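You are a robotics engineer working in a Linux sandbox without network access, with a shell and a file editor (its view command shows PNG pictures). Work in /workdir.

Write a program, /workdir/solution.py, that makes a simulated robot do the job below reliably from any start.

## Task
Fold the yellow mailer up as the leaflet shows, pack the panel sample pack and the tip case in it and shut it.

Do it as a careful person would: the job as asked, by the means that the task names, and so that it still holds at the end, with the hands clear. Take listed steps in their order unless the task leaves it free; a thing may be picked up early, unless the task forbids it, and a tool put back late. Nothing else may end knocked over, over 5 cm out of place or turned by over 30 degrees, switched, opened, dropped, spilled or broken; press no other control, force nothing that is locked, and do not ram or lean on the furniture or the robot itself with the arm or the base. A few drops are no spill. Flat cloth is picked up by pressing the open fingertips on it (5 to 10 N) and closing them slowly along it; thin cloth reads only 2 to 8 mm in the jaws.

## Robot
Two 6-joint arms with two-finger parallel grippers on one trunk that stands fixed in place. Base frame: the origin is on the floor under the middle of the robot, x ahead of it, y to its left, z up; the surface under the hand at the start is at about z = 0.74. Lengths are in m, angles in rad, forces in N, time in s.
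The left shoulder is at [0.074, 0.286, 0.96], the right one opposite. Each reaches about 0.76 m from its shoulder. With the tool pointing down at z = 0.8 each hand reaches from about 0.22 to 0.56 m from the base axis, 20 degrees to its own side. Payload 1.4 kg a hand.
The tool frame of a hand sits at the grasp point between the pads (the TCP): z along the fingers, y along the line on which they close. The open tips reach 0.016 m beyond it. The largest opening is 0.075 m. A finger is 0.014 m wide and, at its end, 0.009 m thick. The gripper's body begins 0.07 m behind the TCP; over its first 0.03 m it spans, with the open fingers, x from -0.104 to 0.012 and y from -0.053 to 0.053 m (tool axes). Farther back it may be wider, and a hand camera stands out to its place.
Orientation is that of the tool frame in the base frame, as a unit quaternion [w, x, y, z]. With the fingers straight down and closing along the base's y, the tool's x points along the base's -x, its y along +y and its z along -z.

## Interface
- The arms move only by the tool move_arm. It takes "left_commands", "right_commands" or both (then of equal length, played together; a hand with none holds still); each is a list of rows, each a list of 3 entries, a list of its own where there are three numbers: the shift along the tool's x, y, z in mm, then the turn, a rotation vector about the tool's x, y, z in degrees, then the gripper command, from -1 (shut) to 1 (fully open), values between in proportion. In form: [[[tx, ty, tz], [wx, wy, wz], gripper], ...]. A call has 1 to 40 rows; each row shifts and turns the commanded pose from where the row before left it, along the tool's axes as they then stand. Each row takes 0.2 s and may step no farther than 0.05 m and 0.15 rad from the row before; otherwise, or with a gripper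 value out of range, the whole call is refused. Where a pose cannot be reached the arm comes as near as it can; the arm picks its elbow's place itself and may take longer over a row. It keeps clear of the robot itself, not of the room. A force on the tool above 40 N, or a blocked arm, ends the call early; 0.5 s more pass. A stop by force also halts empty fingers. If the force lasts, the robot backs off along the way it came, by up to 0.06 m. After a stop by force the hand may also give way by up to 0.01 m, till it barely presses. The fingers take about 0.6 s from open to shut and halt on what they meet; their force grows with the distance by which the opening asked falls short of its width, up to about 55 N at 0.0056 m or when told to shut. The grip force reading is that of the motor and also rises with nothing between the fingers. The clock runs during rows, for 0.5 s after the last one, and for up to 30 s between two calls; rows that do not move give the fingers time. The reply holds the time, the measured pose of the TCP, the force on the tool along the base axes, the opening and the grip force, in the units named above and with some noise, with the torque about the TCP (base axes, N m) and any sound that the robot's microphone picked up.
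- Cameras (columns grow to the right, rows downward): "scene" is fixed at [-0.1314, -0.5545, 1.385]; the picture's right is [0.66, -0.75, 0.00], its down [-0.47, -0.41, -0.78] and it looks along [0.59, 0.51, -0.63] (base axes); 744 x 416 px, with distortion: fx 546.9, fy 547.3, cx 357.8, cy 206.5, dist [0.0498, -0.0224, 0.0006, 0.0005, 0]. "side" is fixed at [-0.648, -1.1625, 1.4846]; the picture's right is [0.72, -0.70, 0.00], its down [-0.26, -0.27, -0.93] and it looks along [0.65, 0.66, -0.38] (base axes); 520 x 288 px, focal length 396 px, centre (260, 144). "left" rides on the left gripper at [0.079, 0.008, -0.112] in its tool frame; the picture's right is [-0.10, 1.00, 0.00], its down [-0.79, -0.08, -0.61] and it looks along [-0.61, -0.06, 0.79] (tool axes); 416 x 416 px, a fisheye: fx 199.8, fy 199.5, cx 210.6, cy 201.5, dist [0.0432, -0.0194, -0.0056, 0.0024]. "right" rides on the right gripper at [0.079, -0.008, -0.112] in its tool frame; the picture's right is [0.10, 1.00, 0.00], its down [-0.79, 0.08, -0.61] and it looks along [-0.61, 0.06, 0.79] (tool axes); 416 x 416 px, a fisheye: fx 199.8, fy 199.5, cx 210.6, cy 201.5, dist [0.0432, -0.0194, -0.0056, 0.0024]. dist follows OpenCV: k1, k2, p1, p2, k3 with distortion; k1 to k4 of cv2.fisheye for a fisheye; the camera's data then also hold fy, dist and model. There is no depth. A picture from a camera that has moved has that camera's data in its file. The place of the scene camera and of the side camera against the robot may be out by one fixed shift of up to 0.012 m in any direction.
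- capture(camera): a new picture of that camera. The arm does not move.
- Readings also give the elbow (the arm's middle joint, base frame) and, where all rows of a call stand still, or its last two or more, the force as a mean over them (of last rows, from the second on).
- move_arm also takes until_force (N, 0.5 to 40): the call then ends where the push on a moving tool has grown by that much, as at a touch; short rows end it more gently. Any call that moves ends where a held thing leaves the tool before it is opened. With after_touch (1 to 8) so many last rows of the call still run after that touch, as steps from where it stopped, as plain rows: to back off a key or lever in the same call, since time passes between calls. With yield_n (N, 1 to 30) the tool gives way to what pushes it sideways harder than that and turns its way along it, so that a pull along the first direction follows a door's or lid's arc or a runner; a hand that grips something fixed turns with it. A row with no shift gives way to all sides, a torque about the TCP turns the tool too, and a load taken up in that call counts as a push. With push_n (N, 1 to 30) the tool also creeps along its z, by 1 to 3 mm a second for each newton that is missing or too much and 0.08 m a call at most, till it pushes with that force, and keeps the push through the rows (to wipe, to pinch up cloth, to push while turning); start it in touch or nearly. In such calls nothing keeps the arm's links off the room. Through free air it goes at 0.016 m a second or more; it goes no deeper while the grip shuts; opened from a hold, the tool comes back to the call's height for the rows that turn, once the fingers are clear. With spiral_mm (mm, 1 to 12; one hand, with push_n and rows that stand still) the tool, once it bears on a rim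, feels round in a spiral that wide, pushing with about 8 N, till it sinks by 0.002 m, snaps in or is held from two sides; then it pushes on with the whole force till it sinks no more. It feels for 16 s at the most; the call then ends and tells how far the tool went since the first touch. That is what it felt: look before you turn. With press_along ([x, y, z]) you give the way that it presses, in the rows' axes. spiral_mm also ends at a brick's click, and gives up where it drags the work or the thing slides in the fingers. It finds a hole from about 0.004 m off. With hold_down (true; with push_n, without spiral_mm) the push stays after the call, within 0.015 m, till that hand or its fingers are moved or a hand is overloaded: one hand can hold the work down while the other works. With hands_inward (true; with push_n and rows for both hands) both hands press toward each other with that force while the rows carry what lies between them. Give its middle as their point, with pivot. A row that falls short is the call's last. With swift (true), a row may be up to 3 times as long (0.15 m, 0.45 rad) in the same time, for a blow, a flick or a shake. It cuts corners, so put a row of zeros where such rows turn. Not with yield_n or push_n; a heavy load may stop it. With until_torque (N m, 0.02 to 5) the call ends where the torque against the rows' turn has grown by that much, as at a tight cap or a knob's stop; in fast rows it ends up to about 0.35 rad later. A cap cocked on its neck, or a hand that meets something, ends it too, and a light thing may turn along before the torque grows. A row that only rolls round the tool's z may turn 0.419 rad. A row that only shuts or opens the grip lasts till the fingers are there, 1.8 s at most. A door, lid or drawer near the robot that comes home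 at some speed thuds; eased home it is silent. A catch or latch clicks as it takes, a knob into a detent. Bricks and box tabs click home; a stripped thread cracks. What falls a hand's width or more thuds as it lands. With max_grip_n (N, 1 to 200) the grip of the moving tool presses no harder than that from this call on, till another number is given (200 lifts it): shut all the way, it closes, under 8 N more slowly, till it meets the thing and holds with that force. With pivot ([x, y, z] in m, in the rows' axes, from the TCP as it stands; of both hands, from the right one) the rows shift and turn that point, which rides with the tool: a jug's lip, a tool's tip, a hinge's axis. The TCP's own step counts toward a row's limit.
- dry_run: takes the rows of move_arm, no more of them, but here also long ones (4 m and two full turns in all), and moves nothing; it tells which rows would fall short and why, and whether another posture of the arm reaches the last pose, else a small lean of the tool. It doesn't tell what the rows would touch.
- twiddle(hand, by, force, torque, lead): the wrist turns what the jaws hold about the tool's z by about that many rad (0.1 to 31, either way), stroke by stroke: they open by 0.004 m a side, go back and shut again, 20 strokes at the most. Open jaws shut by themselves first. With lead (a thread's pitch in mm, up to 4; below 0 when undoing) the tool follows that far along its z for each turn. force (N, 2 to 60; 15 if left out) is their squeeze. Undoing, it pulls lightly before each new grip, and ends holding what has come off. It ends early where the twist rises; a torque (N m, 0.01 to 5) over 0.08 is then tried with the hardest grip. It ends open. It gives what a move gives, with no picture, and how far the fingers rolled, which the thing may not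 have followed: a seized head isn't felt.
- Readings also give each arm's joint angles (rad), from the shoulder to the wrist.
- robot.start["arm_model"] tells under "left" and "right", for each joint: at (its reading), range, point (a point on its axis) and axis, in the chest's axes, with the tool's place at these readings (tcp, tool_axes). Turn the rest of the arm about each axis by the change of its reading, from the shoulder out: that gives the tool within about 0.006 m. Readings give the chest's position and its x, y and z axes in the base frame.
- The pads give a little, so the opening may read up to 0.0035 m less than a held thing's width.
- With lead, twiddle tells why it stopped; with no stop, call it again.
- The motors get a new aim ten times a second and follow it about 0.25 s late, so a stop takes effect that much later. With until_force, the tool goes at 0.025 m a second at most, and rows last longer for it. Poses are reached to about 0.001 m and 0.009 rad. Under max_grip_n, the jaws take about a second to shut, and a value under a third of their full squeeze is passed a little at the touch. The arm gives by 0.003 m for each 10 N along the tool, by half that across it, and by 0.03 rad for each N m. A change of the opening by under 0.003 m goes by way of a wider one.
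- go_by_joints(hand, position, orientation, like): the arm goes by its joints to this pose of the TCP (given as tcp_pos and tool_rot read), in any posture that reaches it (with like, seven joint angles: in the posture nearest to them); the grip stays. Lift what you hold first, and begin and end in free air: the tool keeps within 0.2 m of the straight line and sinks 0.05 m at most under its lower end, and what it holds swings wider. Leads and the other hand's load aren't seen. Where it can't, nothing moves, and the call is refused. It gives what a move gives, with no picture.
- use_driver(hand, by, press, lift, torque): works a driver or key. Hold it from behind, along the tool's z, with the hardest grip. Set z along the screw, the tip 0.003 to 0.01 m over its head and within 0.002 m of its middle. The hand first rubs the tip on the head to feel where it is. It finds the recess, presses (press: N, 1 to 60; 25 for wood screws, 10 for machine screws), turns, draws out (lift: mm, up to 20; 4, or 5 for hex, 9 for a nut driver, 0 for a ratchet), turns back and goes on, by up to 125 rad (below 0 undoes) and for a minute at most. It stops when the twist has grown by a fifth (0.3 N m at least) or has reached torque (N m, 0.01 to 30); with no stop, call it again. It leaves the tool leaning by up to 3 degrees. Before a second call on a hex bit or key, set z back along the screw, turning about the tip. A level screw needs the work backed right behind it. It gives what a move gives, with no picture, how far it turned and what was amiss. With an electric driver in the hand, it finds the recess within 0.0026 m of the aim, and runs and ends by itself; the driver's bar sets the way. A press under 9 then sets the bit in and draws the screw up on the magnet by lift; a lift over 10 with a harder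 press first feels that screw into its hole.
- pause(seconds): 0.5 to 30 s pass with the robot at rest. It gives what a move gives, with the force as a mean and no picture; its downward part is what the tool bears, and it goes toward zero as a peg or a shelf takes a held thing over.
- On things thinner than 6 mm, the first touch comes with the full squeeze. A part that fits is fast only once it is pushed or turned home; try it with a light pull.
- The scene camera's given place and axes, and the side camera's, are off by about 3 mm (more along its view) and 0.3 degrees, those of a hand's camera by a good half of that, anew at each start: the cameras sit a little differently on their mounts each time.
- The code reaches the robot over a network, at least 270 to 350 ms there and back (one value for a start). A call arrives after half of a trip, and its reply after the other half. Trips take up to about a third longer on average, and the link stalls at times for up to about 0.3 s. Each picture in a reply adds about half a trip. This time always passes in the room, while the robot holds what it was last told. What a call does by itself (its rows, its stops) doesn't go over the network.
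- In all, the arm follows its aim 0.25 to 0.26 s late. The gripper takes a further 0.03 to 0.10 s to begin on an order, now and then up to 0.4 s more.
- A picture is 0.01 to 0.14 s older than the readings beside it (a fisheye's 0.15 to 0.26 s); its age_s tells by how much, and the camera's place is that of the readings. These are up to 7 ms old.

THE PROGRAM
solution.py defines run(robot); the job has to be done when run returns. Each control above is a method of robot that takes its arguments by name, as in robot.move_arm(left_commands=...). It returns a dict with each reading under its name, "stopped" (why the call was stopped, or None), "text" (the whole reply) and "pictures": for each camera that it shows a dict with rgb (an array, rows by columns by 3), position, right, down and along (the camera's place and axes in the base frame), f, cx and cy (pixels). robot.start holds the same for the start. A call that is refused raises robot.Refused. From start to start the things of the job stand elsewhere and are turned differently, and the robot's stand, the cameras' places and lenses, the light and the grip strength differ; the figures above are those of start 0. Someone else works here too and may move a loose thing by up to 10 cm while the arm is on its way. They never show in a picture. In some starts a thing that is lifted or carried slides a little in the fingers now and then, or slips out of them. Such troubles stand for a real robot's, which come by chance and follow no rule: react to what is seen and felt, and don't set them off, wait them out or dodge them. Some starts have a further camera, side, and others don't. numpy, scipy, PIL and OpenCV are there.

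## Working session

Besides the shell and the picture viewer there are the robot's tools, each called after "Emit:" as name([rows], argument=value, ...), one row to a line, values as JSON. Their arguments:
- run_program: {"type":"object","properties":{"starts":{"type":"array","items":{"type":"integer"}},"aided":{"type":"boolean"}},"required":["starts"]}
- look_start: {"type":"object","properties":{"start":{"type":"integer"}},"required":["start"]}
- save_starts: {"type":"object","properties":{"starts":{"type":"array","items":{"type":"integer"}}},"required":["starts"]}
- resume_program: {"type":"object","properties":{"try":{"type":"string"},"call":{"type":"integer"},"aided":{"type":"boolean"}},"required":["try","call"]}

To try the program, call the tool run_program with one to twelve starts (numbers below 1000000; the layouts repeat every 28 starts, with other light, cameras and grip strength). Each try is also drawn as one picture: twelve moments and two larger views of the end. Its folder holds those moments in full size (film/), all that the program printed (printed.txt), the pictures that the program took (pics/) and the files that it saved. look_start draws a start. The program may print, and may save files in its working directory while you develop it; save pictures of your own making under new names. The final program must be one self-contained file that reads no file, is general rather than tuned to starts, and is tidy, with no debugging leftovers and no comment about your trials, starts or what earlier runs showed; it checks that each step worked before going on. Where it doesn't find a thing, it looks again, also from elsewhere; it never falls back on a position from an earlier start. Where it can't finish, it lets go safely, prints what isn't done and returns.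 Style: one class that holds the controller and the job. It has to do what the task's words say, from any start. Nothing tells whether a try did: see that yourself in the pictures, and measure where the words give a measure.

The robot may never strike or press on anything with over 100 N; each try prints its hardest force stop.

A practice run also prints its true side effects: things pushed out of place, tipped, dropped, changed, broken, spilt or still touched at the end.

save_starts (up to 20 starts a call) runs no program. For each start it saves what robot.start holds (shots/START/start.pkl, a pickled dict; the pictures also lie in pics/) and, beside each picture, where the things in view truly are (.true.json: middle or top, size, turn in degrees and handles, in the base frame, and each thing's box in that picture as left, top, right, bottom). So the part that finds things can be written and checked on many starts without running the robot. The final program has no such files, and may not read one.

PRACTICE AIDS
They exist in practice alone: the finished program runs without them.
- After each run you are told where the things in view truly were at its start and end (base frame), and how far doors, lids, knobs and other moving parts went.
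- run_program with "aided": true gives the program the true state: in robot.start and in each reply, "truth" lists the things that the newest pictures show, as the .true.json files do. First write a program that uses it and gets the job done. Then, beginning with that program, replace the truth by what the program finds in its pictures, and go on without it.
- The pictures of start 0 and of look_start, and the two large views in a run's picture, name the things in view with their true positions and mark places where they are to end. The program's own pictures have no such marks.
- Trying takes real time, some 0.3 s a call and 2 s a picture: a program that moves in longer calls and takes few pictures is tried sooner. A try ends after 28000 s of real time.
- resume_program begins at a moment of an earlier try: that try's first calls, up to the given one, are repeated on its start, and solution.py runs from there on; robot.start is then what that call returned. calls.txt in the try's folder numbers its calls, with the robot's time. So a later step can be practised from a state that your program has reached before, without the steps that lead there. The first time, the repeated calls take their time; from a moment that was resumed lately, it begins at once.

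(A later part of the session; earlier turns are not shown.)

```bash
cd /workdir && ls && wc -l src/*.py hx.py design.py solution.py
```

```text
__pycache__
cal.pkl
cal1.py
cal2.py
cal3.py
cal4.py
cal6.pkl
cal_033_start18.pkl
cal_033_start9.pkl
cam.py
chk.py
d1.py
design.py
dev.py
e1.py
flat.py
geo.py
guard.py
guard2.py
hand.py
handv.py
hx.py
job.py
last.sh
lib0.py
mask1.py
mk.sh
ov.py
pics
runs
shots
solution.py
src
start0
t1.py
t2.py
t3.py
t4.py
t5.py
tmpl.py
tmpl2.py
v
  136 src/a_head.py
   73 src/b_kin.py
   77 src/c_card.py
  154 src/d_cam.py
   97 src/e_move.py
   34 src/f_fold.py
    7 src/z_tail.py
   75 hx.py
   33 design.py
   22 solution.py
  708 total
```

```bash
cd /workdir && cat src/a_head.py src/b_kin.py src/c_card.py
```

```text
"""Fold a roll-end mailer, pack two items in it and shut it, with two arms.

Lengths are in mm and angles in degrees unless a name says otherwise. The box frame sits
on the table under the middle of the mailer's floor, x to its right, y toward its lid.
The right hand works on the side x > 0 and the left hand on the side x < 0.
"""
import re
import time

import cv2
import numpy as np
from scipy import ndimage
from scipy.spatial.transform import Rotation

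HAND = {-1: "left", 1: "right"}
JOINTS = [0, 1, 3, 4, 5, 6]
UP = np.array([0.0, 0.0, 1.0])
TIP = 16.0
CARD = 2.7
TABLE_GUESS = 740.0


def mirrored(half):
    return half + [(-x, y) for x, y in half[::-1]]


# Panels of the flat blank: parent, direction away from the crease, place of the crease
# along that direction, outline. A name that ends in + or - tells the side of the box.
PANELS = {
    "floor": (None, (0, 0), 0, mirrored([(88.2, -54), (88.2, 54)])),
    "front": ("floor", (0, -1), 54, mirrored([(4, -102.5), (9, -106), (11, -112.4), (85, -112.4), (85, -54)])),
    "back": ("floor", (0, 1), 54, mirrored([(85, 54), (85, 113.1)])),
    "lid": ("back", (0, 1), 113.1, mirrored([(77, 113.1), (77, 217.6)])),
    "tuck": ("lid", (0, 1), 217.6,
             mirrored([(72, 217.6), (72, 251), (70.5, 259), (66.2, 265.4), (60, 269.7), (52, 271.2)])),
}
EAR = [(85, 56.8), (131, 57), (134, 60), (134, 96.5), (110, 109.5), (85, 111)]
for _sign, _end in ((1, "+"), (-1, "-")):
    for _name, _parent, _crease, _outline in (
            ("front ear", "front", 85, [(x, -y) for x, y in EAR]),
            ("back ear", "back", 85, EAR),
            ("outer", "floor", 88.2, [(88.2, -55.3), (147.2, -55.3), (147.2, 55.3), (88.2, 55.3)]),
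            ("top", "outer" + _end, 147.2, [(147.2, -51), (154.2, -51), (154.2, 51), (147.2, 51)]),
            ("inner", "top" + _end, 154.2,
             [(154.2, -51), (211, -48), (211, -38), (214, -36), (214, -20), (211, -18),
              (211, 18), (214, 20), (214, 36), (211, 38), (211, 48), (154.2, 51)]),
            ("wing", "lid", 77, [(77, 115.5), (95, 122.5), (105, 131), (115, 143), (126.3, 160),
                                 (126.3, 194.5), (77, 211.8)])):
        PANELS[_name + _end] = (_parent, (_sign, 0), _crease, [(_sign * x, y) for x, y in _outline])
INDEX = {name: i for i, name in enumerate(PANELS)}

# Layout of the estimated state: per arm, its joints' offsets, sags and gains and the errors
# of its foot and of its camera's mount; the error of the picture in hand; the box's x, y, z
# and yaw; the angle of every crease.
ARM = {-1: slice(0, 30), 1: slice(30, 60)}
SHOT = slice(60, 66)
BOX = slice(66, 70)
FOLD = 70
ARM_SPREAD = ([.01, .015, .015, .035, .03, .04] + [1e-4, .0015, .004, .01, .006, 1e-4] + [.005, .005, .008, .012, .005, .002]
              + [9, 4, 4] + [.012] * 3 + [1.5] * 3 + [.003] * 3)
SHOT_SPREAD = [.6] * 3 + [.004] * 3


def turn(vector):
    """Rotation matrix of a rotation vector in radians."""
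    angle = np.linalg.norm(vector)
    if angle < 1e-12:
        return np.eye(3)
    x, y, z = np.asarray(vector) / angle
    k = np.array([[0, -z, y], [z, 0, -x], [-y, x, 0]])
    return np.eye(3) + np.sin(angle) * k + (1 - np.cos(angle)) * k @ k


def turn_vector(rotation):
    return Rotation.from_matrix(rotation).as_rotvec()


def frame(rotation=np.eye(3), place=(0, 0, 0)):
    pose = np.eye(4)
    pose[:3, :3], pose[:3, 3] = rotation, place
    return pose


def inverse(pose):
    return frame(pose[:3, :3].T, -pose[:3, :3].T @ pose[:3, 3])


def apply(pose, points):
    return np.asarray(points, float) @ pose[:3, :3].T + pose[:3, 3]


def planar(x, y, z, yaw):
    return frame(turn(UP * np.radians(yaw)), (x, y, z))


def blend(a, b, share):
    rotation = a[:3, :3] @ turn(share * turn_vector(a[:3, :3].T @ b[:3, :3]))
    return frame(rotation, a[:3, 3] + share * (b[:3, 3] - a[:3, 3]))


def polar(angle):
    return np.array([np.cos(np.radians(angle)), np.sin(np.radians(angle))])


def wrap(angle):
    return (angle + 180) % 360 - 180


def tool(tip, facing, lean=(0, 0), across=0.0):
    """Pose of a hand that points down, with its fingertips at `tip`.

    `facing` is the heading of the side that carries the camera, `lean` tips the wrist toward
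    (x, y) by that many degrees, and `across` moves the point meant along the jaws' line.
    """
    rotation = turn(np.cross(UP, np.radians([*lean, 0]))) @ turn(UP * np.radians(facing)) @ np.diag([1., -1, -1])
    return frame(rotation, np.asarray(tip, float) - rotation @ (0, across, TIP))


class Unfinished(Exception):
    """Raised where the job cannot go on."""


class MailerJob:
    def __init__(self, robot):
        self.robot = robot
        self.reading = robot.start
        self.arms = {side: self.read_arm(robot.start["arm_model"][name]) for side, name in HAND.items()}
        self.command = {side: self.forward(side, self.joints(side)) for side in HAND}
        self.opening = {side: 75.0 for side in HAND}
        self.mounts = {side: [] for side in HAND}
        self.state = np.zeros(FOLD + len(PANELS))
        self.state[BOX] = 350, 0, TABLE_GUESS, -90
        spread = ARM_SPREAD * 2 + SHOT_SPREAD + [100, 100, 8, 50] + [.3] * len(PANELS)
        self.cov = np.diag(np.square(spread))
        self.build_card_model()
        self.setup()

    # ------------------------------------------------------------------ kinematics

    def read_arm(self, model):
        chest = frame(np.array(self.reading["chest axes"]).T, np.array(self.reading["chest position"]) * 1000)
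        axes = np.array(model["axis"])[JOINTS] @ chest[:3, :3].T
        hand = frame(Rotation.from_matrix(np.array(model["tool_axes"]).T).as_matrix(), np.array(model["tcp"]) * 1000)
        return {"zero": np.array(model["at"])[JOINTS], "range": np.array(model["range"])[JOINTS],
                "points": apply(chest, np.array(model["point"])[JOINTS] * 1000),
                "axes": axes / np.linalg.norm(axes, axis=1)[:, None], "hand": chest @ hand}

    def joints(self, side):
        return np.array(self.reading[HAND[side] + "_joint angles"])[JOINTS]

    def chain(self, side, joints):
        """Pose of the TCP, and the points and axes of the joints."""
        arm, pose, points, axes = self.arms[side], np.eye(4), [], []
        for point, axis, angle in zip(arm["points"], arm["axes"], joints - arm["zero"]):
            points.append(pose[:3, :3] @ point + pose[:3, 3])
            axes.append(pose[:3, :3] @ axis)
            rotation = turn(axis * angle)
            pose = pose @ frame(rotation, point - rotation @ point)
        return pose @ arm["hand"], np.array(points), np.array(axes)

    def forward(self, side, joints):
        return self.chain(side, joints)[0]

    def solve(self, side, goal, joints, margin=0.03):
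        """Joint angles nearest to a pose, and by how much (about mm) they miss it."""
        low, high = self.arms[side]["range"].T
        miss = np.inf
        for _ in range(40):
            pose, points, axes = self.chain(side, joints)
            error = np.r_[goal[:3, 3] - pose[:3, 3], 200 * turn_vector(goal[:3, :3] @ pose[:3, :3].T)]
            before, miss = miss, np.linalg.norm(error)
            if miss < 0.02 or abs(before - miss) < 0.01:
                break
            jacobian = np.vstack([np.cross(axes, pose[:3, 3] - points).T, 200 * axes.T])
            step = np.linalg.solve(jacobian.T @ jacobian + 30 * np.eye(6), jacobian.T @ error)
            joints = np.clip(joints + step * min(1, 0.4 / np.abs(step).max()), low + margin, high - margin)
        return joints, miss

    def weight_torques(self, side, joints):
        pose, points, axes = self.chain(side, joints)
        middles = [(points[1] + points[2]) / 2, (points[2] + points[3]) / 2, (points[3] + points[4]) / 2,
                   points[5], apply(pose, (-44, 0, -90))]
        torques = np.zeros(6)
        for link, (mass, middle) in enumerate(zip((1.5, 1.0, .45, .4, .6), middles), 2):
            lever = (middle - points[:link]) / 1000
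            torques[:link] -= 9.8 * mass * (axes[:link, 0] * lever[:, 1] - axes[:link, 1] * lever[:, 0])
        return torques

    def arm_errors(self, side, joints, torques, state):
        """By how much the joints truly stand beyond their readings, and how the arm's foot is displaced."""
        errors, foot = state[ARM[side]], self.arms[side]["points"][0]
        tilt = turn(errors[21:24])
        return (errors[:6] + errors[6:12] * torques + errors[12:18] * (joints - (.6 * side, .9, 1.4, 1, 1.57, 0)),
                frame(tilt, foot + errors[18:21] - tilt @ foot))

    def corrected(self, side, joints, torques, state):
        beyond, foot = self.arm_errors(side, joints, torques, state)
        return foot @ self.forward(side, joints + beyond)

    def true_pose(self, side):
        joints = self.joints(side)
        return self.corrected(side, joints, self.weight_torques(side, joints), self.state)

    def box(self, state=None):
        return planar(*(self.state if state is None else state)[BOX])

    def where(self, side, across=0.0):
        """Place of the fingertips in the box frame."""
        return apply(inverse(self.box()) @ self.true_pose(side), (0, across, TIP))

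    # ------------------------------------------------------------------ model of the card

    def build_card_model(self):
        """A map of the blank's panels, samples along their edges and samples of their faces."""
        self.panel_map = np.full((800, 900), -1, np.int16)
        for i, (_, _, _, outline) in enumerate(PANELS.values()):
            cv2.fillPoly(self.panel_map, [np.int32(np.round((np.array(outline) + (225, 120)) * 2))], i)
        outlines = [(i, panel[3]) for i, panel in enumerate(PANELS.values())]
        owners, points, normals = [], [], []
        for i, outline in outlines:
            corners = np.array(outline, float)
            spin = np.sign(cv2.contourArea(corners.astype("f4"), True))
            for a, b in zip(corners, np.roll(corners, -1, 0)):
                length = np.linalg.norm(b - a)
                count = int(length / 6 + .3)
                for k in range(count):
                    owners.append(i)
                    points.append([*(a + (b - a) * (k + .5) / count), CARD / 2])
                    normals.append([spin * (b - a)[1] / length, -spin * (b - a)[0] / length, 0])
        cut = list(self.panel_at(np.array(points) + np.array(normals)) < 0)
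        for x, outward in ((79.3, 1), (83.7, -1), (-79.3, -1), (-83.7, 1)):
            for y in (-35, -29, -23, 23, 29, 35):
                owners.append(0)
                points.append([x, y, CARD / 2])
                normals.append([outward, 0, 0])
                cut.append(True)
        self.edge_owner, self.edge_point = np.array(owners), np.array(points)
        self.edge_normal, self.edge_cut = np.array(normals, float), np.array(cut)
        self.edge_slot = (self.edge_owner == 0) & self.edge_cut & (np.abs(self.edge_point[:, 1]) < 40)
        grid = np.array([(x, y, CARD / 2) for x in np.arange(-204, 205, 17) for y in np.arange(-106, 270, 17)])
        self.face_point = grid[self.panel_at(grid) >= 0]
        self.face_owner = self.panel_at(self.face_point)

    def panel_at(self, flat):
        column, row = np.int32(np.round((np.clip(flat[..., :2], (-224, -119), (224, 279)) + (225, 120)) * 2)).T
        return self.panel_map[row, column].T

    def panel_frames(self, state):
        """For each panel, the map from the flat blank to the box frame."""
        frames = [np.eye(4)]
        for (parent, way, crease, _), angle in zip(list(PANELS.values())[1:], state[FOLD + 1:]):
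            rotation = turn(np.radians(angle) * np.array([way[1], -way[0], 0]))
            pivot = np.array([way[0] * crease, way[1] * crease, CARD / 2])
            frames.append(frames[INDEX[parent]] @ frame(rotation, pivot - rotation @ pivot))
        return np.array(frames)

    @staticmethod
    def folded(frames, owners, flat):
        return np.einsum("nij,nj->ni", frames[owners, :3, :3], flat) + frames[owners, :3, 3]

    def first_hit(self, frames, eye, points, skip):
        """Share of the way from the eye to each point at which the sight line meets card."""
        rotations = frames[:, :3, :3]
        eyes = np.einsum("pji,pj->pi", rotations, eye - frames[:, :3, 3])
        rays = np.einsum("pji,nj->pni", rotations, points - eye)
        share = (CARD / 2 - eyes[:, None, 2]) / (rays[..., 2] + 1e-9)
        panels = np.arange(len(frames))[:, None]
        meets = (self.panel_at(eyes[:, None] + share[..., None] * rays) == panels) & (share > 0) & (panels != skip)
        return np.where(meets, share, np.inf).min(0)

    def angle(self, name):
        return self.state[FOLD + INDEX[name]]

    def loosen(self, index, spread, value=None):
        """Forget how well one entry of the state is known, and perhaps set it."""
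        if value is not None:
            self.state[index] = value
            self.cov[index], self.cov[:, index] = 0, 0
        self.cov[index, index] += spread ** 2

    def expect(self, name, angle, spread):
        self.loosen(FOLD + INDEX[name], spread, angle)

    def box_may_have_moved(self, shift, yaw):
        for offset, spread in ((0, shift), (1, shift), (3, yaw)):
            self.loosen(BOX.start + offset, spread)
```

```bash
cd /workdir && cat src/d_cam.py src/e_move.py src/f_fold.py src/z_tail.py
```

```text
    # ------------------------------------------------------------------ pictures

    def snap(self, side):
        return self.make_shot(side, self.robot.capture(camera=HAND[side])["pictures"][HAND[side]])

    def make_shot(self, side, picture):
        """A hand camera's picture with all that is needed to measure in it."""
        joints = self.joints(side)
        axes = Rotation.from_matrix(np.c_[picture["right"], picture["down"], picture["along"]]).as_matrix()
        self.mounts[side].append(inverse(self.forward(side, joints)) @ frame(axes, np.array(picture["position"]) * 1000))
        rgb = picture["rgb"].astype("f4")
        shot = {"side": side, "joints": joints, "torques": self.weight_torques(side, joints), "rgb": rgb,
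                "lens": picture, "mount": self.mount(side), "error": np.zeros(6)}
        shot["hidden"] = self.robot_mask(shot)
        chroma = np.minimum(rgb[..., 0], rgb[..., 1]) - rgb[..., 2]
        shot["card"] = (chroma > .3 * rgb.max(2) + 6) & (rgb[..., 0] > rgb[..., 1])
        shot["yellow"] = cv2.GaussianBlur(chroma, (0, 0), .6) / (np.median(chroma[shot["card"]]) if shot["card"].any() else 100)
        return shot

    def mount(self, side):
        mounts = np.array(self.mounts[side])
        return frame(Rotation.from_matrix(mounts[:, :3, :3]).mean().as_matrix(), mounts[:, :3, 3].mean(0))

    def camera(self, shot, state=None, error=None):
        """True pose of a picture's camera in the base frame."""
        state = self.state if state is None else state
        side = shot["side"]
        hand = self.corrected(side, shot["joints"], shot["torques"], state)
        error = state[ARM[side]][24:] + (shot["error"] if error is None else error)
        return hand @ shot["mount"] @ frame(turn(error[3:]), error[:3])

    @staticmethod
    def project(shot, points):
        """Pixels of points given in the camera's frame."""
        lens = shot["lens"]
        radius = np.hypot(points[..., 0], points[..., 1]) + 1e-9
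        theta = np.minimum(np.arctan2(radius, points[..., 2]), 1.35)
        scale = theta * np.polyval([*lens["dist"][::-1], 1], theta ** 2) / radius
        return points[..., :2] * scale[..., None] * (lens["f"], lens["fy"]) + (lens["cx"], lens["cy"])

    @staticmethod
    def lookup(image, pixels):
        column = np.clip(np.rint(pixels[..., 0]), 0, image.shape[1] - 1).astype(int)
        return image[np.clip(np.rint(pixels[..., 1]), 0, image.shape[0] - 1).astype(int), column]

    @staticmethod
    def hand_parts(side, opening):
        """Corners of the convex parts of a hand, in its tool frame."""
        def slabs(*levels):
            return np.array([(x, y, z) for xs, ys, z in levels for x in xs for y in ys], float)
        parts = []
        for sign in (1, -1):
            near, mid, far = (sign * (opening / 2 + np.array([0, t])) for t in (5, 17, 23))
            parts.append(slabs(((-7, 6), near, TIP), ((-45, 10), mid, -35)))
            parts.append(slabs(((-45, 10), mid, -35), ((-85, 12), far, -68)))
        parts.append(slabs(((-104, 12), (-53, 53), -70), ((-104, 12), (-53, 53), -100)))
        parts.append(slabs(((-76, -12), (-32, 32), -100), ((-76, -12), (-32, 32), -215)))
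        lens = (-8 * side - 14, -8 * side + 14)
        parts.append(slabs(((-20, 96), lens, -105), ((-20, 96), lens, -138)))
        return parts

    def robot_mask(self, shot):
        """Pixels that show the robot's hands or lie outside the lens's circle."""
        side, (rows, columns) = shot["side"], shot["rgb"].shape[:2]
        mask = np.ones((rows, columns), "u1")
        cv2.circle(mask, (columns // 2, rows // 2), int(.54 * rows), 0, -1)
        cv2.rectangle(mask, (0, 0), (columns - 1, rows - 1), 1, 3)
        width = {s: self.reading[HAND[s] + "_gripper_width"] * 1000 for s in HAND}
        parts = [apply(inverse(shot["mount"]), part) for part in self.hand_parts(side, width[side])[:6]]
        view, points = inverse(self.camera(shot)), self.chain(-side, self.joints(-side))[1]
        parts += [apply(view @ self.true_pose(-side), part) for part in self.hand_parts(-side, width[-side])]
        ball = np.vstack([np.eye(3), -np.eye(3)]) * 48
        parts += [apply(view, np.vstack([points[k] + ball, points[k + 1] + ball])) for k in (1, 2, 3, 4)]
        for part in parts:
            dense = np.vstack([(part[:, None] * t + part[None] * (1 - t)).reshape(-1, 3) for t in (0, .25, .5)])
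            dense = dense[dense[:, 2] > .2 * np.linalg.norm(dense, axis=1)]
            if len(dense):
                cv2.fillConvexPoly(mask, cv2.convexHull(np.int32(self.project(shot, dense))), 1)
        return cv2.dilate(mask, np.ones((5, 5), "u1")) > 0

    # ------------------------------------------------------------------ fitting the card to pictures

    def seen_edges(self, shot, state, error=None):
        """The edge samples that a picture should show: panels, flat places, pixels, outward normals."""
        view = inverse(self.camera(shot, state, error)) @ self.box(state)
        eye, frames, owners = inverse(view)[:3, 3], self.panel_frames(state), self.edge_owner
        rotations = frames[owners, :3, :3]
        sight = eye - self.folded(frames, owners, self.edge_point)
        distance = np.linalg.norm(sight, axis=1)
        sight = np.einsum("nji,nj->ni", rotations, sight / distance[:, None])
        flat = self.edge_point + np.sign(sight[:, 2:]) * UP * CARD / 2
        points = self.folded(frames, owners, flat)
        outward = np.einsum("nij,nj->ni", rotations, self.edge_normal)
        along = np.cross(rotations[:, :, 2], outward)
        pixels = self.project(shot, apply(view, points))
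        tangent = self.project(shot, apply(view, points + .1 * along)) - pixels
        normal = np.c_[-tangent[:, 1], tangent[:, 0]] / (np.linalg.norm(tangent, axis=1)[:, None] + 1e-9)
        normal *= np.sign(((self.project(shot, apply(view, points + .1 * outward)) - pixels) * normal).sum(1))[:, None]
        covered = self.first_hit(frames, eye, points - outward, owners) < 1
        backed = np.isfinite(self.first_hit(frames, eye, points + 3 * outward, owners))
        dark_rim = self.edge_cut & ((self.edge_normal * sight).sum(1) * CARD * shot["lens"]["f"] / distance > .8)
        good = ~covered & (~backed | dark_rim | self.edge_slot) & (np.abs(sight[:, 2]) > .13)
        good &= ~self.lookup(shot["hidden"], pixels) & (points[:, 2] > -1)
        return owners[good], flat[good], pixels[good], normal[good]

    def edge_strength(self, shot, pixels, normals, reach):
        """Offsets along the normals, and how sharply the yellow ends at each of them."""
        offsets = np.arange(-reach - 1, reach + 1.01, .5)
        line = (pixels[:, None] + offsets[None, :, None] * normals[:, None]).astype("f4")
        yellow = cv2.remap(shot["yellow"], line[..., 0], line[..., 1], cv2.INTER_LINEAR)
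        drop = (yellow[:, :-4] - yellow[:, 4:]) * (yellow[:, :-4] > .35)
        return offsets[2:-2], np.where(self.lookup(shot["hidden"], line[:, 2:-2]), 0, drop)

    def fit(self, shot):
        """Update the state from the card's edges in a picture. Gives the share of edges found."""
        for index, spread in zip(range(SHOT.start, SHOT.stop), SHOT_SPREAD):
            self.loosen(index, spread, 0)
        free = np.r_[ARM[shot["side"]], SHOT, BOX, FOLD + 1:len(self.state)]
        spreads, prior = np.sqrt(np.diag(self.cov)), np.linalg.inv(self.cov)
        state, information, found = self.state.copy(), prior, 0.0
        for widest in (20, 14, 10, 7, 5, 3, 3):
            owners, flat, pixels, normals = self.seen_edges(shot, state, state[SHOT])
            if len(owners) < 12:
                return 0.0
            jacobian = np.zeros((len(owners), len(state)))
            points = self.folded(self.panel_frames(state), owners, flat)
            view = inverse(self.camera(shot, state, state[SHOT])) @ self.box(state)
            for index in free:
                nudged, step = state.copy(), 1e-3 * spreads[index]
                nudged[index] += step
                if index > FOLD:
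                    moved = apply(view, self.folded(self.panel_frames(nudged), owners, flat))
                else:
                    moved = apply(inverse(self.camera(shot, nudged, nudged[SHOT])) @ self.box(nudged), points)
                jacobian[:, index] = ((self.project(shot, moved) - pixels) * normals).sum(1) / step
            reach = np.clip(2 + 3 * np.sqrt(((jacobian @ self.cov) * jacobian).sum(1)), 3, widest)
            offsets, drop = self.edge_strength(shot, pixels, normals, widest)
            weighted = np.minimum(drop, .3 + .3 * drop) * np.maximum(1 - .6 * (offsets / reach[:, None]) ** 2, 0)
            weighted[np.abs(offsets) > reach[:, None]] = 0
            best = np.clip(weighted.argmax(1), 2, len(offsets) - 3)[:, None] + np.arange(-2, 3)
            near = np.maximum(np.take_along_axis(drop, best, 1), 0) ** 3 + 1e-9
            miss, strong = (near * offsets[best]).sum(1) / near.sum(1), weighted.max(1) > .1
            change = np.zeros(len(state))
            for _ in range(5):
                weights = strong / (1 + ((miss - jacobian @ change) / np.maximum(.7, reach / 4)) ** 2) / 1.5 ** 2
                information = prior + (jacobian.T * weights) @ jacobian
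                change = np.linalg.solve(information, jacobian.T @ (weights * miss) + prior @ (self.state - state))
            state += change
            found = np.mean(strong & (np.abs(miss - jacobian @ change) < 1.2))
        if found > .5:
            cov = np.linalg.inv(information)
            self.state, self.cov, shot["error"] = state, (cov + cov.T) / 2, state[SHOT].copy()
        return found

    # ------------------------------------------------------------------ moving

    def at(self, tip, facing, lean=(0, 0), across=0.0):
        """A hand's pose in the base frame, from its pose at the box."""
        return self.box() @ tool(tip, facing, lean, across)

    def posture(self, side, goal, margin=0.03):
        """Joint angles for a pose, tried from the present ones and from each side of the wrist's roll."""
        now, offset = self.joints(side), goal[:3, 3] - self.arms[side]["points"][0]
        best = self.solve(side, goal, now, margin)
        for roll in (0, -1.6, 1.6):
            if best[1] > 1:
                seed = np.array([np.arctan2(offset[1], offset[0]), .9, 1.4, 1, 1.57, roll])
                best = min(best, self.solve(side, goal, seed, margin), key=lambda found: found[1])
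        return best

    def aim(self, side, goal):
        """The pose to command so that the hand truly comes to the goal."""
        joints = self.posture(side, goal, -.05)[0]
        command = goal
        for _ in range(2):
            actual = self.corrected(side, joints, self.weight_torques(side, joints), self.state)
            command = self.forward(side, joints) @ inverse(actual) @ goal
            joints = self.solve(side, command, joints, -.05)[0]
        return command

    def rebase(self, side):
        """Take the measured pose for the commanded one; right only while the hand is free."""
        self.command[side] = self.forward(side, self.joints(side))

    def play(self, paths, **options):
        """Run lists of (commanded pose, opening), one a hand. Gives why it stopped early, or None."""
        length = max(len(path) for path in paths.values())
        paths = {side: path + path[-1:] * (length - len(path)) for side, path in paths.items()}
        for first in range(0, length, 40):
            rows = {}
            for side, path in paths.items():
                rows[HAND[side] + "_commands"] = []
                for pose, self.opening[side] in path[first:first + 40]:
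                    step, self.command[side] = inverse(self.command[side]) @ pose, pose
                    rows[HAND[side] + "_commands"].append([
                        step[:3, 3].tolist(), np.degrees(turn_vector(step[:3, :3])).tolist(),
                        float(np.clip(self.opening[side] / 37.5 - 1, -1, 1))])
            self.reading = self.robot.move_arm(**rows, **options)
            trouble = self.reading["stopped"] or next((k for k in self.reading if "out of reach" in k), None)
            if trouble:
                for side in paths:
                    self.rebase(side)
                return trouble
        return None

    def line(self, side, goals, step=10.0, opening=None):
        """Rows through the goals in straight lines. A goal may come with an opening of its own."""
        path, pose, width = [], self.command[side], self.opening[side] if opening is None else opening
        for goal in goals:
            goal, wanted = goal if isinstance(goal, tuple) else (goal, width)
            target = self.aim(side, goal)
            change = inverse(pose) @ target
            count = max(1, int(np.ceil(max(np.linalg.norm(change[:3, 3]) / step,
                                           np.linalg.norm(turn_vector(change[:3, :3])) / .11))))
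            path += [(blend(pose, target, k / count), width + (wanted - width) * k / count) for k in range(1, count + 1)]
            pose, width = target, wanted
        return path

    def move(self, side, *goals, step=10.0, opening=None, **options):
        return self.play({side: self.line(side, goals, step, opening)}, **options)

    def sweep(self, side, goals, opening=None):
        """Rows through the goals by the joints, for long moves in free air."""
        path, joints = [], self.joints(side)
        self.rebase(side)
        for goal in goals:
            target, start = self.posture(side, self.aim(side, goal))[0], joints
            for count in range(1, 80):
                poses = [self.forward(side, start + (target - start) * k / count) for k in range(count + 1)]
                steps = [inverse(a) @ b for a, b in zip(poses, poses[1:])]
                if all(np.linalg.norm(s[:3, 3]) < 36 and np.trace(s[:3, :3]) > 1 + 2 * np.cos(.13) for s in steps):
                    break
            path += [(pose, self.opening[side] if opening is None else opening) for pose in poses[1:] + poses[-1:]]
            joints = target
        return path

    def travel(self, side, *goals, opening=None):
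        return self.play({side: self.sweep(side, goals, opening)})

    def settle(self, side, goal, tolerance=1.0):
        """In free air, correct what the soft joints have left over."""
        for _ in range(3):
            self.rebase(side)
            if np.linalg.norm(apply(self.true_pose(side), (0, 0, TIP)) - apply(goal, (0, 0, TIP))) < tolerance:
                break
            self.move(side, goal)
        self.rebase(side)

    def wait(self, seconds):
        self.reading = self.robot.pause(seconds=seconds)

    # ------------------------------------------------------------------ elements of folding

    def park(self, side):
        self.travel(side, tool((250, 140, 1010), 140) if side < 0 else tool((270, -360, 1000), 180))

    def look(self, side):
        return self.fit(self.snap(side))

    def rise(self, side, height, **options):
        """Straight up, till the fingertips are that high over the table."""
        self.rebase(side)
        pose = self.true_pose(side)
        pose[2, 3] += max(0.0, height - self.where(side)[2])
        self.move(side, pose, step=20, **options)

    def hold(self, side, place, facing, lean, force=12, opening=0, over=70):
        """Press the card onto the table at a place of the box, and keep pressing."""
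        self.travel(side, self.at((*place, over), facing, lean), opening=opening)
        self.look(side)
        near = self.at((*place, CARD + 5 + np.hypot(*lean) / 7), facing, lean)
        self.move(side, near, step=15)
        self.settle(side, near)
        down = (-near[2, :3]).tolist()
        self.stay(side, 6, push_n=4, press_along=down)
        self.stay(side, 5, push_n=force, hold_down=True, press_along=down)

    def stay(self, side, rows, **options):
        return self.play({side: [(self.command[side], self.opening[side])] * rows}, **options)

    def hook(self, crease, way, reach, z, facing, lean, opening):
        """Pose that puts the pad of the outer finger `reach` outward of a point of a crease."""
        outer = np.sign(polar(facing - 90) @ way)
        return self.at((*(np.array(crease) + reach * np.array(way)), z), facing, lean, outer * opening / 2)

    def setup(self):
        pass


def run(robot):
    MailerJob(robot).run()
```

```bash
cd /workdir && cat hx.py design.py d1.py solution.py mk.sh last.sh
```

```text
"dev harness"
import sys,pickle,glob,copy,types,os
sys.path.insert(0,'/workdir')
from job import *
np.set_printoptions(suppress=True,precision=1,linewidth=200)
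NAME={'front wall':'front','back wall':'back','lid':'lid','tuck flap':'tuck'}
for s_,e_ in (('left','-'),('right','+')):
    for a_,b_ in {'front ear':'front ear','back ear':'back ear','outer wall':'outer','wall top':'top','inner wall':'inner','lid wing':'wing'}.items(): NAME[s_+' '+a_]=b_+e_
SH=lambda n:n.replace('front ear','fe').replace('back ear','be').replace('front','F').replace('back','B').replace('outer','o').replace('inner','i').replace('top','t').replace('wing','w')
class Spy:
    def __init__(s,robot,n0=0):
        s.robot=robot; s.start=robot.start; s.Refused=robot.Refused; s.n=n0; s.ang={}; s.things={}; s.fresh=set(); s.see(robot.start)
    def see(s,r):
        if 'truth' not in r: return
        s.fresh=set()
        for t in r['truth']:
            s.things[t['name']]=t
            if 'now' in t and t['name'][14:] in NAME: s.ang[NAME[t['name'][14:]]]=t['now']; s.fresh.add(NAME[t['name'][14:]])
    def __getattr__(s,k):
        f=getattr(s.robot,k)
        def g(**kw):
            r=f(**kw); s.n+=1; s.see(r)
            if k!='dry_run':
                if r.get('stopped') and 'until_force' not in kw: print('  STOP#%d'%s.n,r['stopped'][:110])
                for a,b in r.items():
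                    if 'out of reach' in a: print('  SHORT#%d'%s.n,a[:5],str(b)[-110:])
                    if 'sound' in a or 'heard' in a: print('  #%d'%s.n,a,str(b)[:70])
            return r
        return g
class Dev(MailerJob):
    def __init__(s,robot,run=None,mark=None):
        s.shots=[]; s.marks={}
        if run is None: super().__init__(Spy(robot)); return
        s.marks=pickle.load(open(glob.glob(f'/workdir/runs/{run}*/marks.pkl')[0],'rb')); m=copy.deepcopy(s.marks[mark])
        s.__dict__.update(m['d']); s.robot=Spy(robot,m['n']); s.robot.ang={**m['ang'],**s.robot.ang}; s.robot.things={**m['things'],**s.robot.things}
        if 't' in robot.start: s.reading=robot.start
        s.build_card_model()
    def core(s): return {k:v for k,v in s.__dict__.items() if k not in ('robot','shots','marks','panel_map')}
    def mark(s,name):
        d=s.core(); d['reading']={k:v for k,v in s.reading.items() if k!='pictures'}
        s.marks[name]=copy.deepcopy(dict(d=d,n=s.robot.n,ang=s.robot.ang,things=s.robot.things)); print(f'== {name} call {s.robot.n} t {s.reading["t"]:.0f}'); s.save()
    def save(s): pickle.dump(s.marks,open('marks.pkl','wb')); pickle.dump(s.shots,open('shots.pkl','wb'))
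    def make_shot(s,side,p):
        s.shots.append(dict(side=side,p=p,reading={k:v for k,v in s.reading.items() if k not in('pictures','truth')},state=s.state.copy(),cov=s.cov.copy(),ang=dict(s.robot.ang),fresh=set(s.robot.fresh),things=dict(s.robot.things),n=s.robot.n,arms=s.arms,mounts=copy.deepcopy(s.mounts)))
        return super().make_shot(side,p)
    def truebox(s):
        t=s.robot.things['yellow mailer']; return np.array([t['centre'][0]*1000,t['centre'][1]*1000,740,t['yaw']])
    def cheat(s,shift=2.,ang=1.5):
        "predict from the truth"
        b=s.truebox()
        for i,sp in ((0,shift),(1,shift),(3,1.)): s.loosen(BOX.start+i,sp,b[i])
        for n,a in s.robot.ang.items(): s.expect(n,a,ang if abs(a)>1 else .3)
    def tell(s,tag='',side=None,across=0):
        o=f'{tag} #{s.robot.n}'
        if side:
            z=(inverse(s.box())@s.true_pose(side))[:3,2]
            o+=f" tip{s.where(side,across).round(0).astype(int)} ln{np.degrees(np.arctan2(-z[:2],-z[2])).round().astype(int)} F{(s.box()[:3,:3].T@np.array(s.reading[HAND[side]+'_ft_force'])).round().astype(int)}"
        if 'yellow mailer' in s.robot.things:
            b=s.truebox(); d=b-s.state[BOX]-getattr(s,"gauge",0); d[3]=wrap(d[3]); d[:2]=s.box()[:2,:2].T@d[:2]; tl=s.robot.things['yellow mailer']['tilt']
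            if np.abs(d[[0,1,3]]).max()>2.5 or tl: o+=f' dB{d[[0,1,3]].round().astype(int)} tilt{tl}'
            o+=' '+' '.join(f'{SH(k)}={v:.0f}' for k,v in s.robot.ang.items() if abs(v)>=1.5 and abs(v-getattr(s,'told',{}).get(k,0))>=1)
            s.told=dict(s.robot.ang)
        print(o)
    def calib(s):
        b=s.truebox()
        for i,sp in enumerate((10,10,5,3)): s.loosen(BOX.start+i,sp,b[i])
        for side in (1,-1):
            s.park(-side); sh=s.arms[side]['points'][0]; c=apply(s.box(),(0,40,0)); h=np.degrees(np.arctan2(*(sh-c)[1::-1])); dist=np.linalg.norm((sh-c)[:2])
            for df,ln,z,off in ((0,(0,0),160,0),(-80,(0,0),110,0),(80,(0,0),110,0),(-70,(0,-25),70,-40),(70,(0,25),70,40),(-90,(35,0),60,0),(0,(25,0),80,40)):
                R=planar(0,0,0,h)[:2,:2]; p=c[:2]+R@(max(0,dist-420),off)
                s.travel(side,tool((*p,740+z),h+df,R@ln),opening=75); s.look(side)
            s.park(side)
        s.gauge=b-s.state[BOX]; print('gauge',s.gauge)
    def peek(s,tag='',side=None,across=0):
        s.robot.capture(camera='scene'); s.tell(tag,side,across)
"offline reach / clearance checks"
from hx import *
from scipy.spatial import cKDTree
L=pickle.load(open('/workdir/runs/007_start6/log.pkl','rb')); J=MailerJob(types.SimpleNamespace(start=L[0][1]))
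def cloud(part,n=5):
    t=np.linspace(0,1,n); P=part.reshape(2,2,2,3)
    w=np.stack([1-t,t],1); return np.einsum('ai,bj,ck,ijkd->abcd',w,w,w,P).reshape(-1,3)
GRID=np.array([(x,y,1.35) for x in np.arange(-210,211,4.) for y in np.arange(-112,272,4.)]); OWN=J.panel_at(GRID); GRID=GRID[OWN>=0]; OWN=OWN[OWN>=0]
NAMES=list(PANELS)
def state(box,**ang):
    s=np.zeros(len(J.state)); s[BOX]=box[0],box[1],740,box[2]
    for n in PANELS:
        k=SH(n); s[FOLD+INDEX[n]]=ang.get(k.replace('+','R').replace('-','L'),ang.get(k.rstrip('+-'),0))
    return s
def body(side,pose,op):
    q,miss=J.posture(side,pose,.03); P=[apply(pose,cloud(p,7)) for p in J.hand_parts(side,op)]; pts=J.chain(side,q)[1]
    arm=np.vstack([np.linspace(pts[k],pts[k+1],10) for k in (1,2,3,4)])
    lo,hi=J.arms[side]['range'].T
    return q,miss,np.vstack([P[0],P[2]]),np.vstack([P[1],P[3]]+P[4:]),arm,np.degrees(np.minimum(q-lo,hi-q))
def check(tag,s,hands,quiet=False):
    "hands: side->(tool pose in box frame, opening)"
    J.state=s; B=J.box(); card=apply(B,J.folded(J.panel_frames(s),OWN,GRID)); T=cKDTree(card); o=tag; got={}; worst=99
    for side,(g,op) in hands.items():
        q,miss,fing,rest,arm,mar=body(side,B@g,op); got[side]=(np.vstack([fing,rest]),arm)
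        d,i=T.query(rest); k=d.argmin(); low=np.vstack([fing,rest]); plate=np.maximum(low[:,0]-165,low[:,2]-845).min()
        wall=max((low[:,0]+low[:,1]).max(),(arm[:,0]+arm[:,1]).max()+55)
        o+=f" | {HAND[side][0]} miss{miss:.0f} j{mar.argmin()}:{mar.min():.0f} roll{np.degrees(q[5]):.0f} card{d[k]:.0f}({SH(NAMES[OWN[i[k]]])}) z{rest[:,2].min()-740:.0f} plate{plate:.0f} wall{wall:.0f}"
        worst=min(worst,-miss if miss>1 else mar.min(),plate-10)
    if len(got)==2:
        a,b=got[1],got[-1]; hh=min(cKDTree(a[0]).query(b[0])[0].min(),cKDTree(a[0]).query(b[1])[0].min()-40,cKDTree(a[1]).query(b[0])[0].min()-40,cKDTree(a[1]).query(b[1])[0].min()-80)
        o+=f' | hands{hh:.0f}'; worst=min(worst,hh-10)
    if not quiet: print(o)
    return worst
from design import *
def keys(box,q=False,hf=90,hl=(15,-5),wf=180,hx=65):
  w=[]; c=lambda *a:w.append(check(*a,quiet=q))
  H=(tool((0,-30,3),0,(0,-35)),0)
  c('lift',state(box),{-1:H,1:(tool((20,271,0),0,(8,14),20),40)})
  for b,r in ((50,200),(105,190)):
    y,z=polar(b)*r; c('B%d'%b,state(box,B=b),{-1:H,1:(tool((20,54+y,z),0,(8,0),20),40)})
  H=(tool((hx,28,3),hf,hl),0)
  a=15 if wf==0 else -15
  c('Flift',state(box,B=55),{1:H,-1:(tool((-60,-112,0),wf,(-10,-14),-a),30)})
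  for f in (90,160):
    y,z=polar(f)*45; c('F%d'%f,state(box,B=55,F=f),{1:H,-1:(tool((-60,-54-y,z),wf,(-14,-20),-a),30)})
  return w
if __name__=='__main__':
  for hf,wf in ((90,180),(-90,180),(90,0),(-90,0),(-60,0),(0,0),(45,180)):
    print(hf,wf,[np.array(keys(b,1,hf=hf,wf=wf)).astype(int)[3:] for b in ((350,-160,-150),(330,-200,-130),(380,-100,-170))])
  keys((350,-160,-150))
  print(tool((0,0,0),0,(0,0))[:3,1])
import sys; sys.path.insert(0,'/workdir')
from hx import *
def run(robot):
  d=Dev(robot,'034','cal'); S=1
  W=lambda:d.reading['right_gripper_width']*1e3
  def gr(): print('    w%.1f g%.1f'%(W(),d.reading['right_grasp_force']),end=' ')
  def roll(deg,piv,n,**o):
      P=frame(place=(0,piv,TIP)); c=d.command[S]
      d.play({S:[(c@P@frame(turn((np.radians(deg*k/n),0,0)))@inverse(P),d.opening[S]) for k in range(1,n+1)]},**o)
  try:
    for op,mgs,P in ((59,(6,12,12,16,16,20,20),24),(59,(12,)*7,24),(57,(4,8,8,10,10,12,12),20)):
        g=lambda r,z,l:d.hook((35,-54),(0,-1),r,z,0,(0,-l),op)
        d.travel(S,g(62,50,2),opening=op); d.box_may_have_moved(2,1); d.look(S)
        d.move(S,g(60,8,2)); d.settle(S,g(60,8,2)); d.stay(S,7,push_n=4); d.stay(S,5,push_n=P); gr(); d.tell('down',S,op/2)
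        d.play({S:[(d.command[S],0)]*8},push_n=P,max_grip_n=mgs[0]); gr(); d.tell('shut',S,W()/2)
        w=W()/2
        for k in range(6):
            roll(-4.5,-w-9,2,push_n=P,max_grip_n=mgs[k+1]); gr(); d.peek('roll',S,w)
            if W()<45: break
        d.play({S:[(d.command[S],75)]*3}); d.rise(S,40); d.peek('rel'); print(d.robot.ang['front'])
        if d.robot.ang['front']>2: break
  finally: d.save()
#!/bin/bash
cat /workdir/src/*.py > /workdir/job.py
#!/bin/bash
# print the part of the latest run's log that the tool reply cuts off
f=$(ls -d /workdir/runs/* | tail -1)/printed.txt; n=$(stat -c %s $f); if [ $n -gt 1900 ]; then head -c $((n-1700)) $f | cut -c1-${1:-170}; fi; echo; date
```

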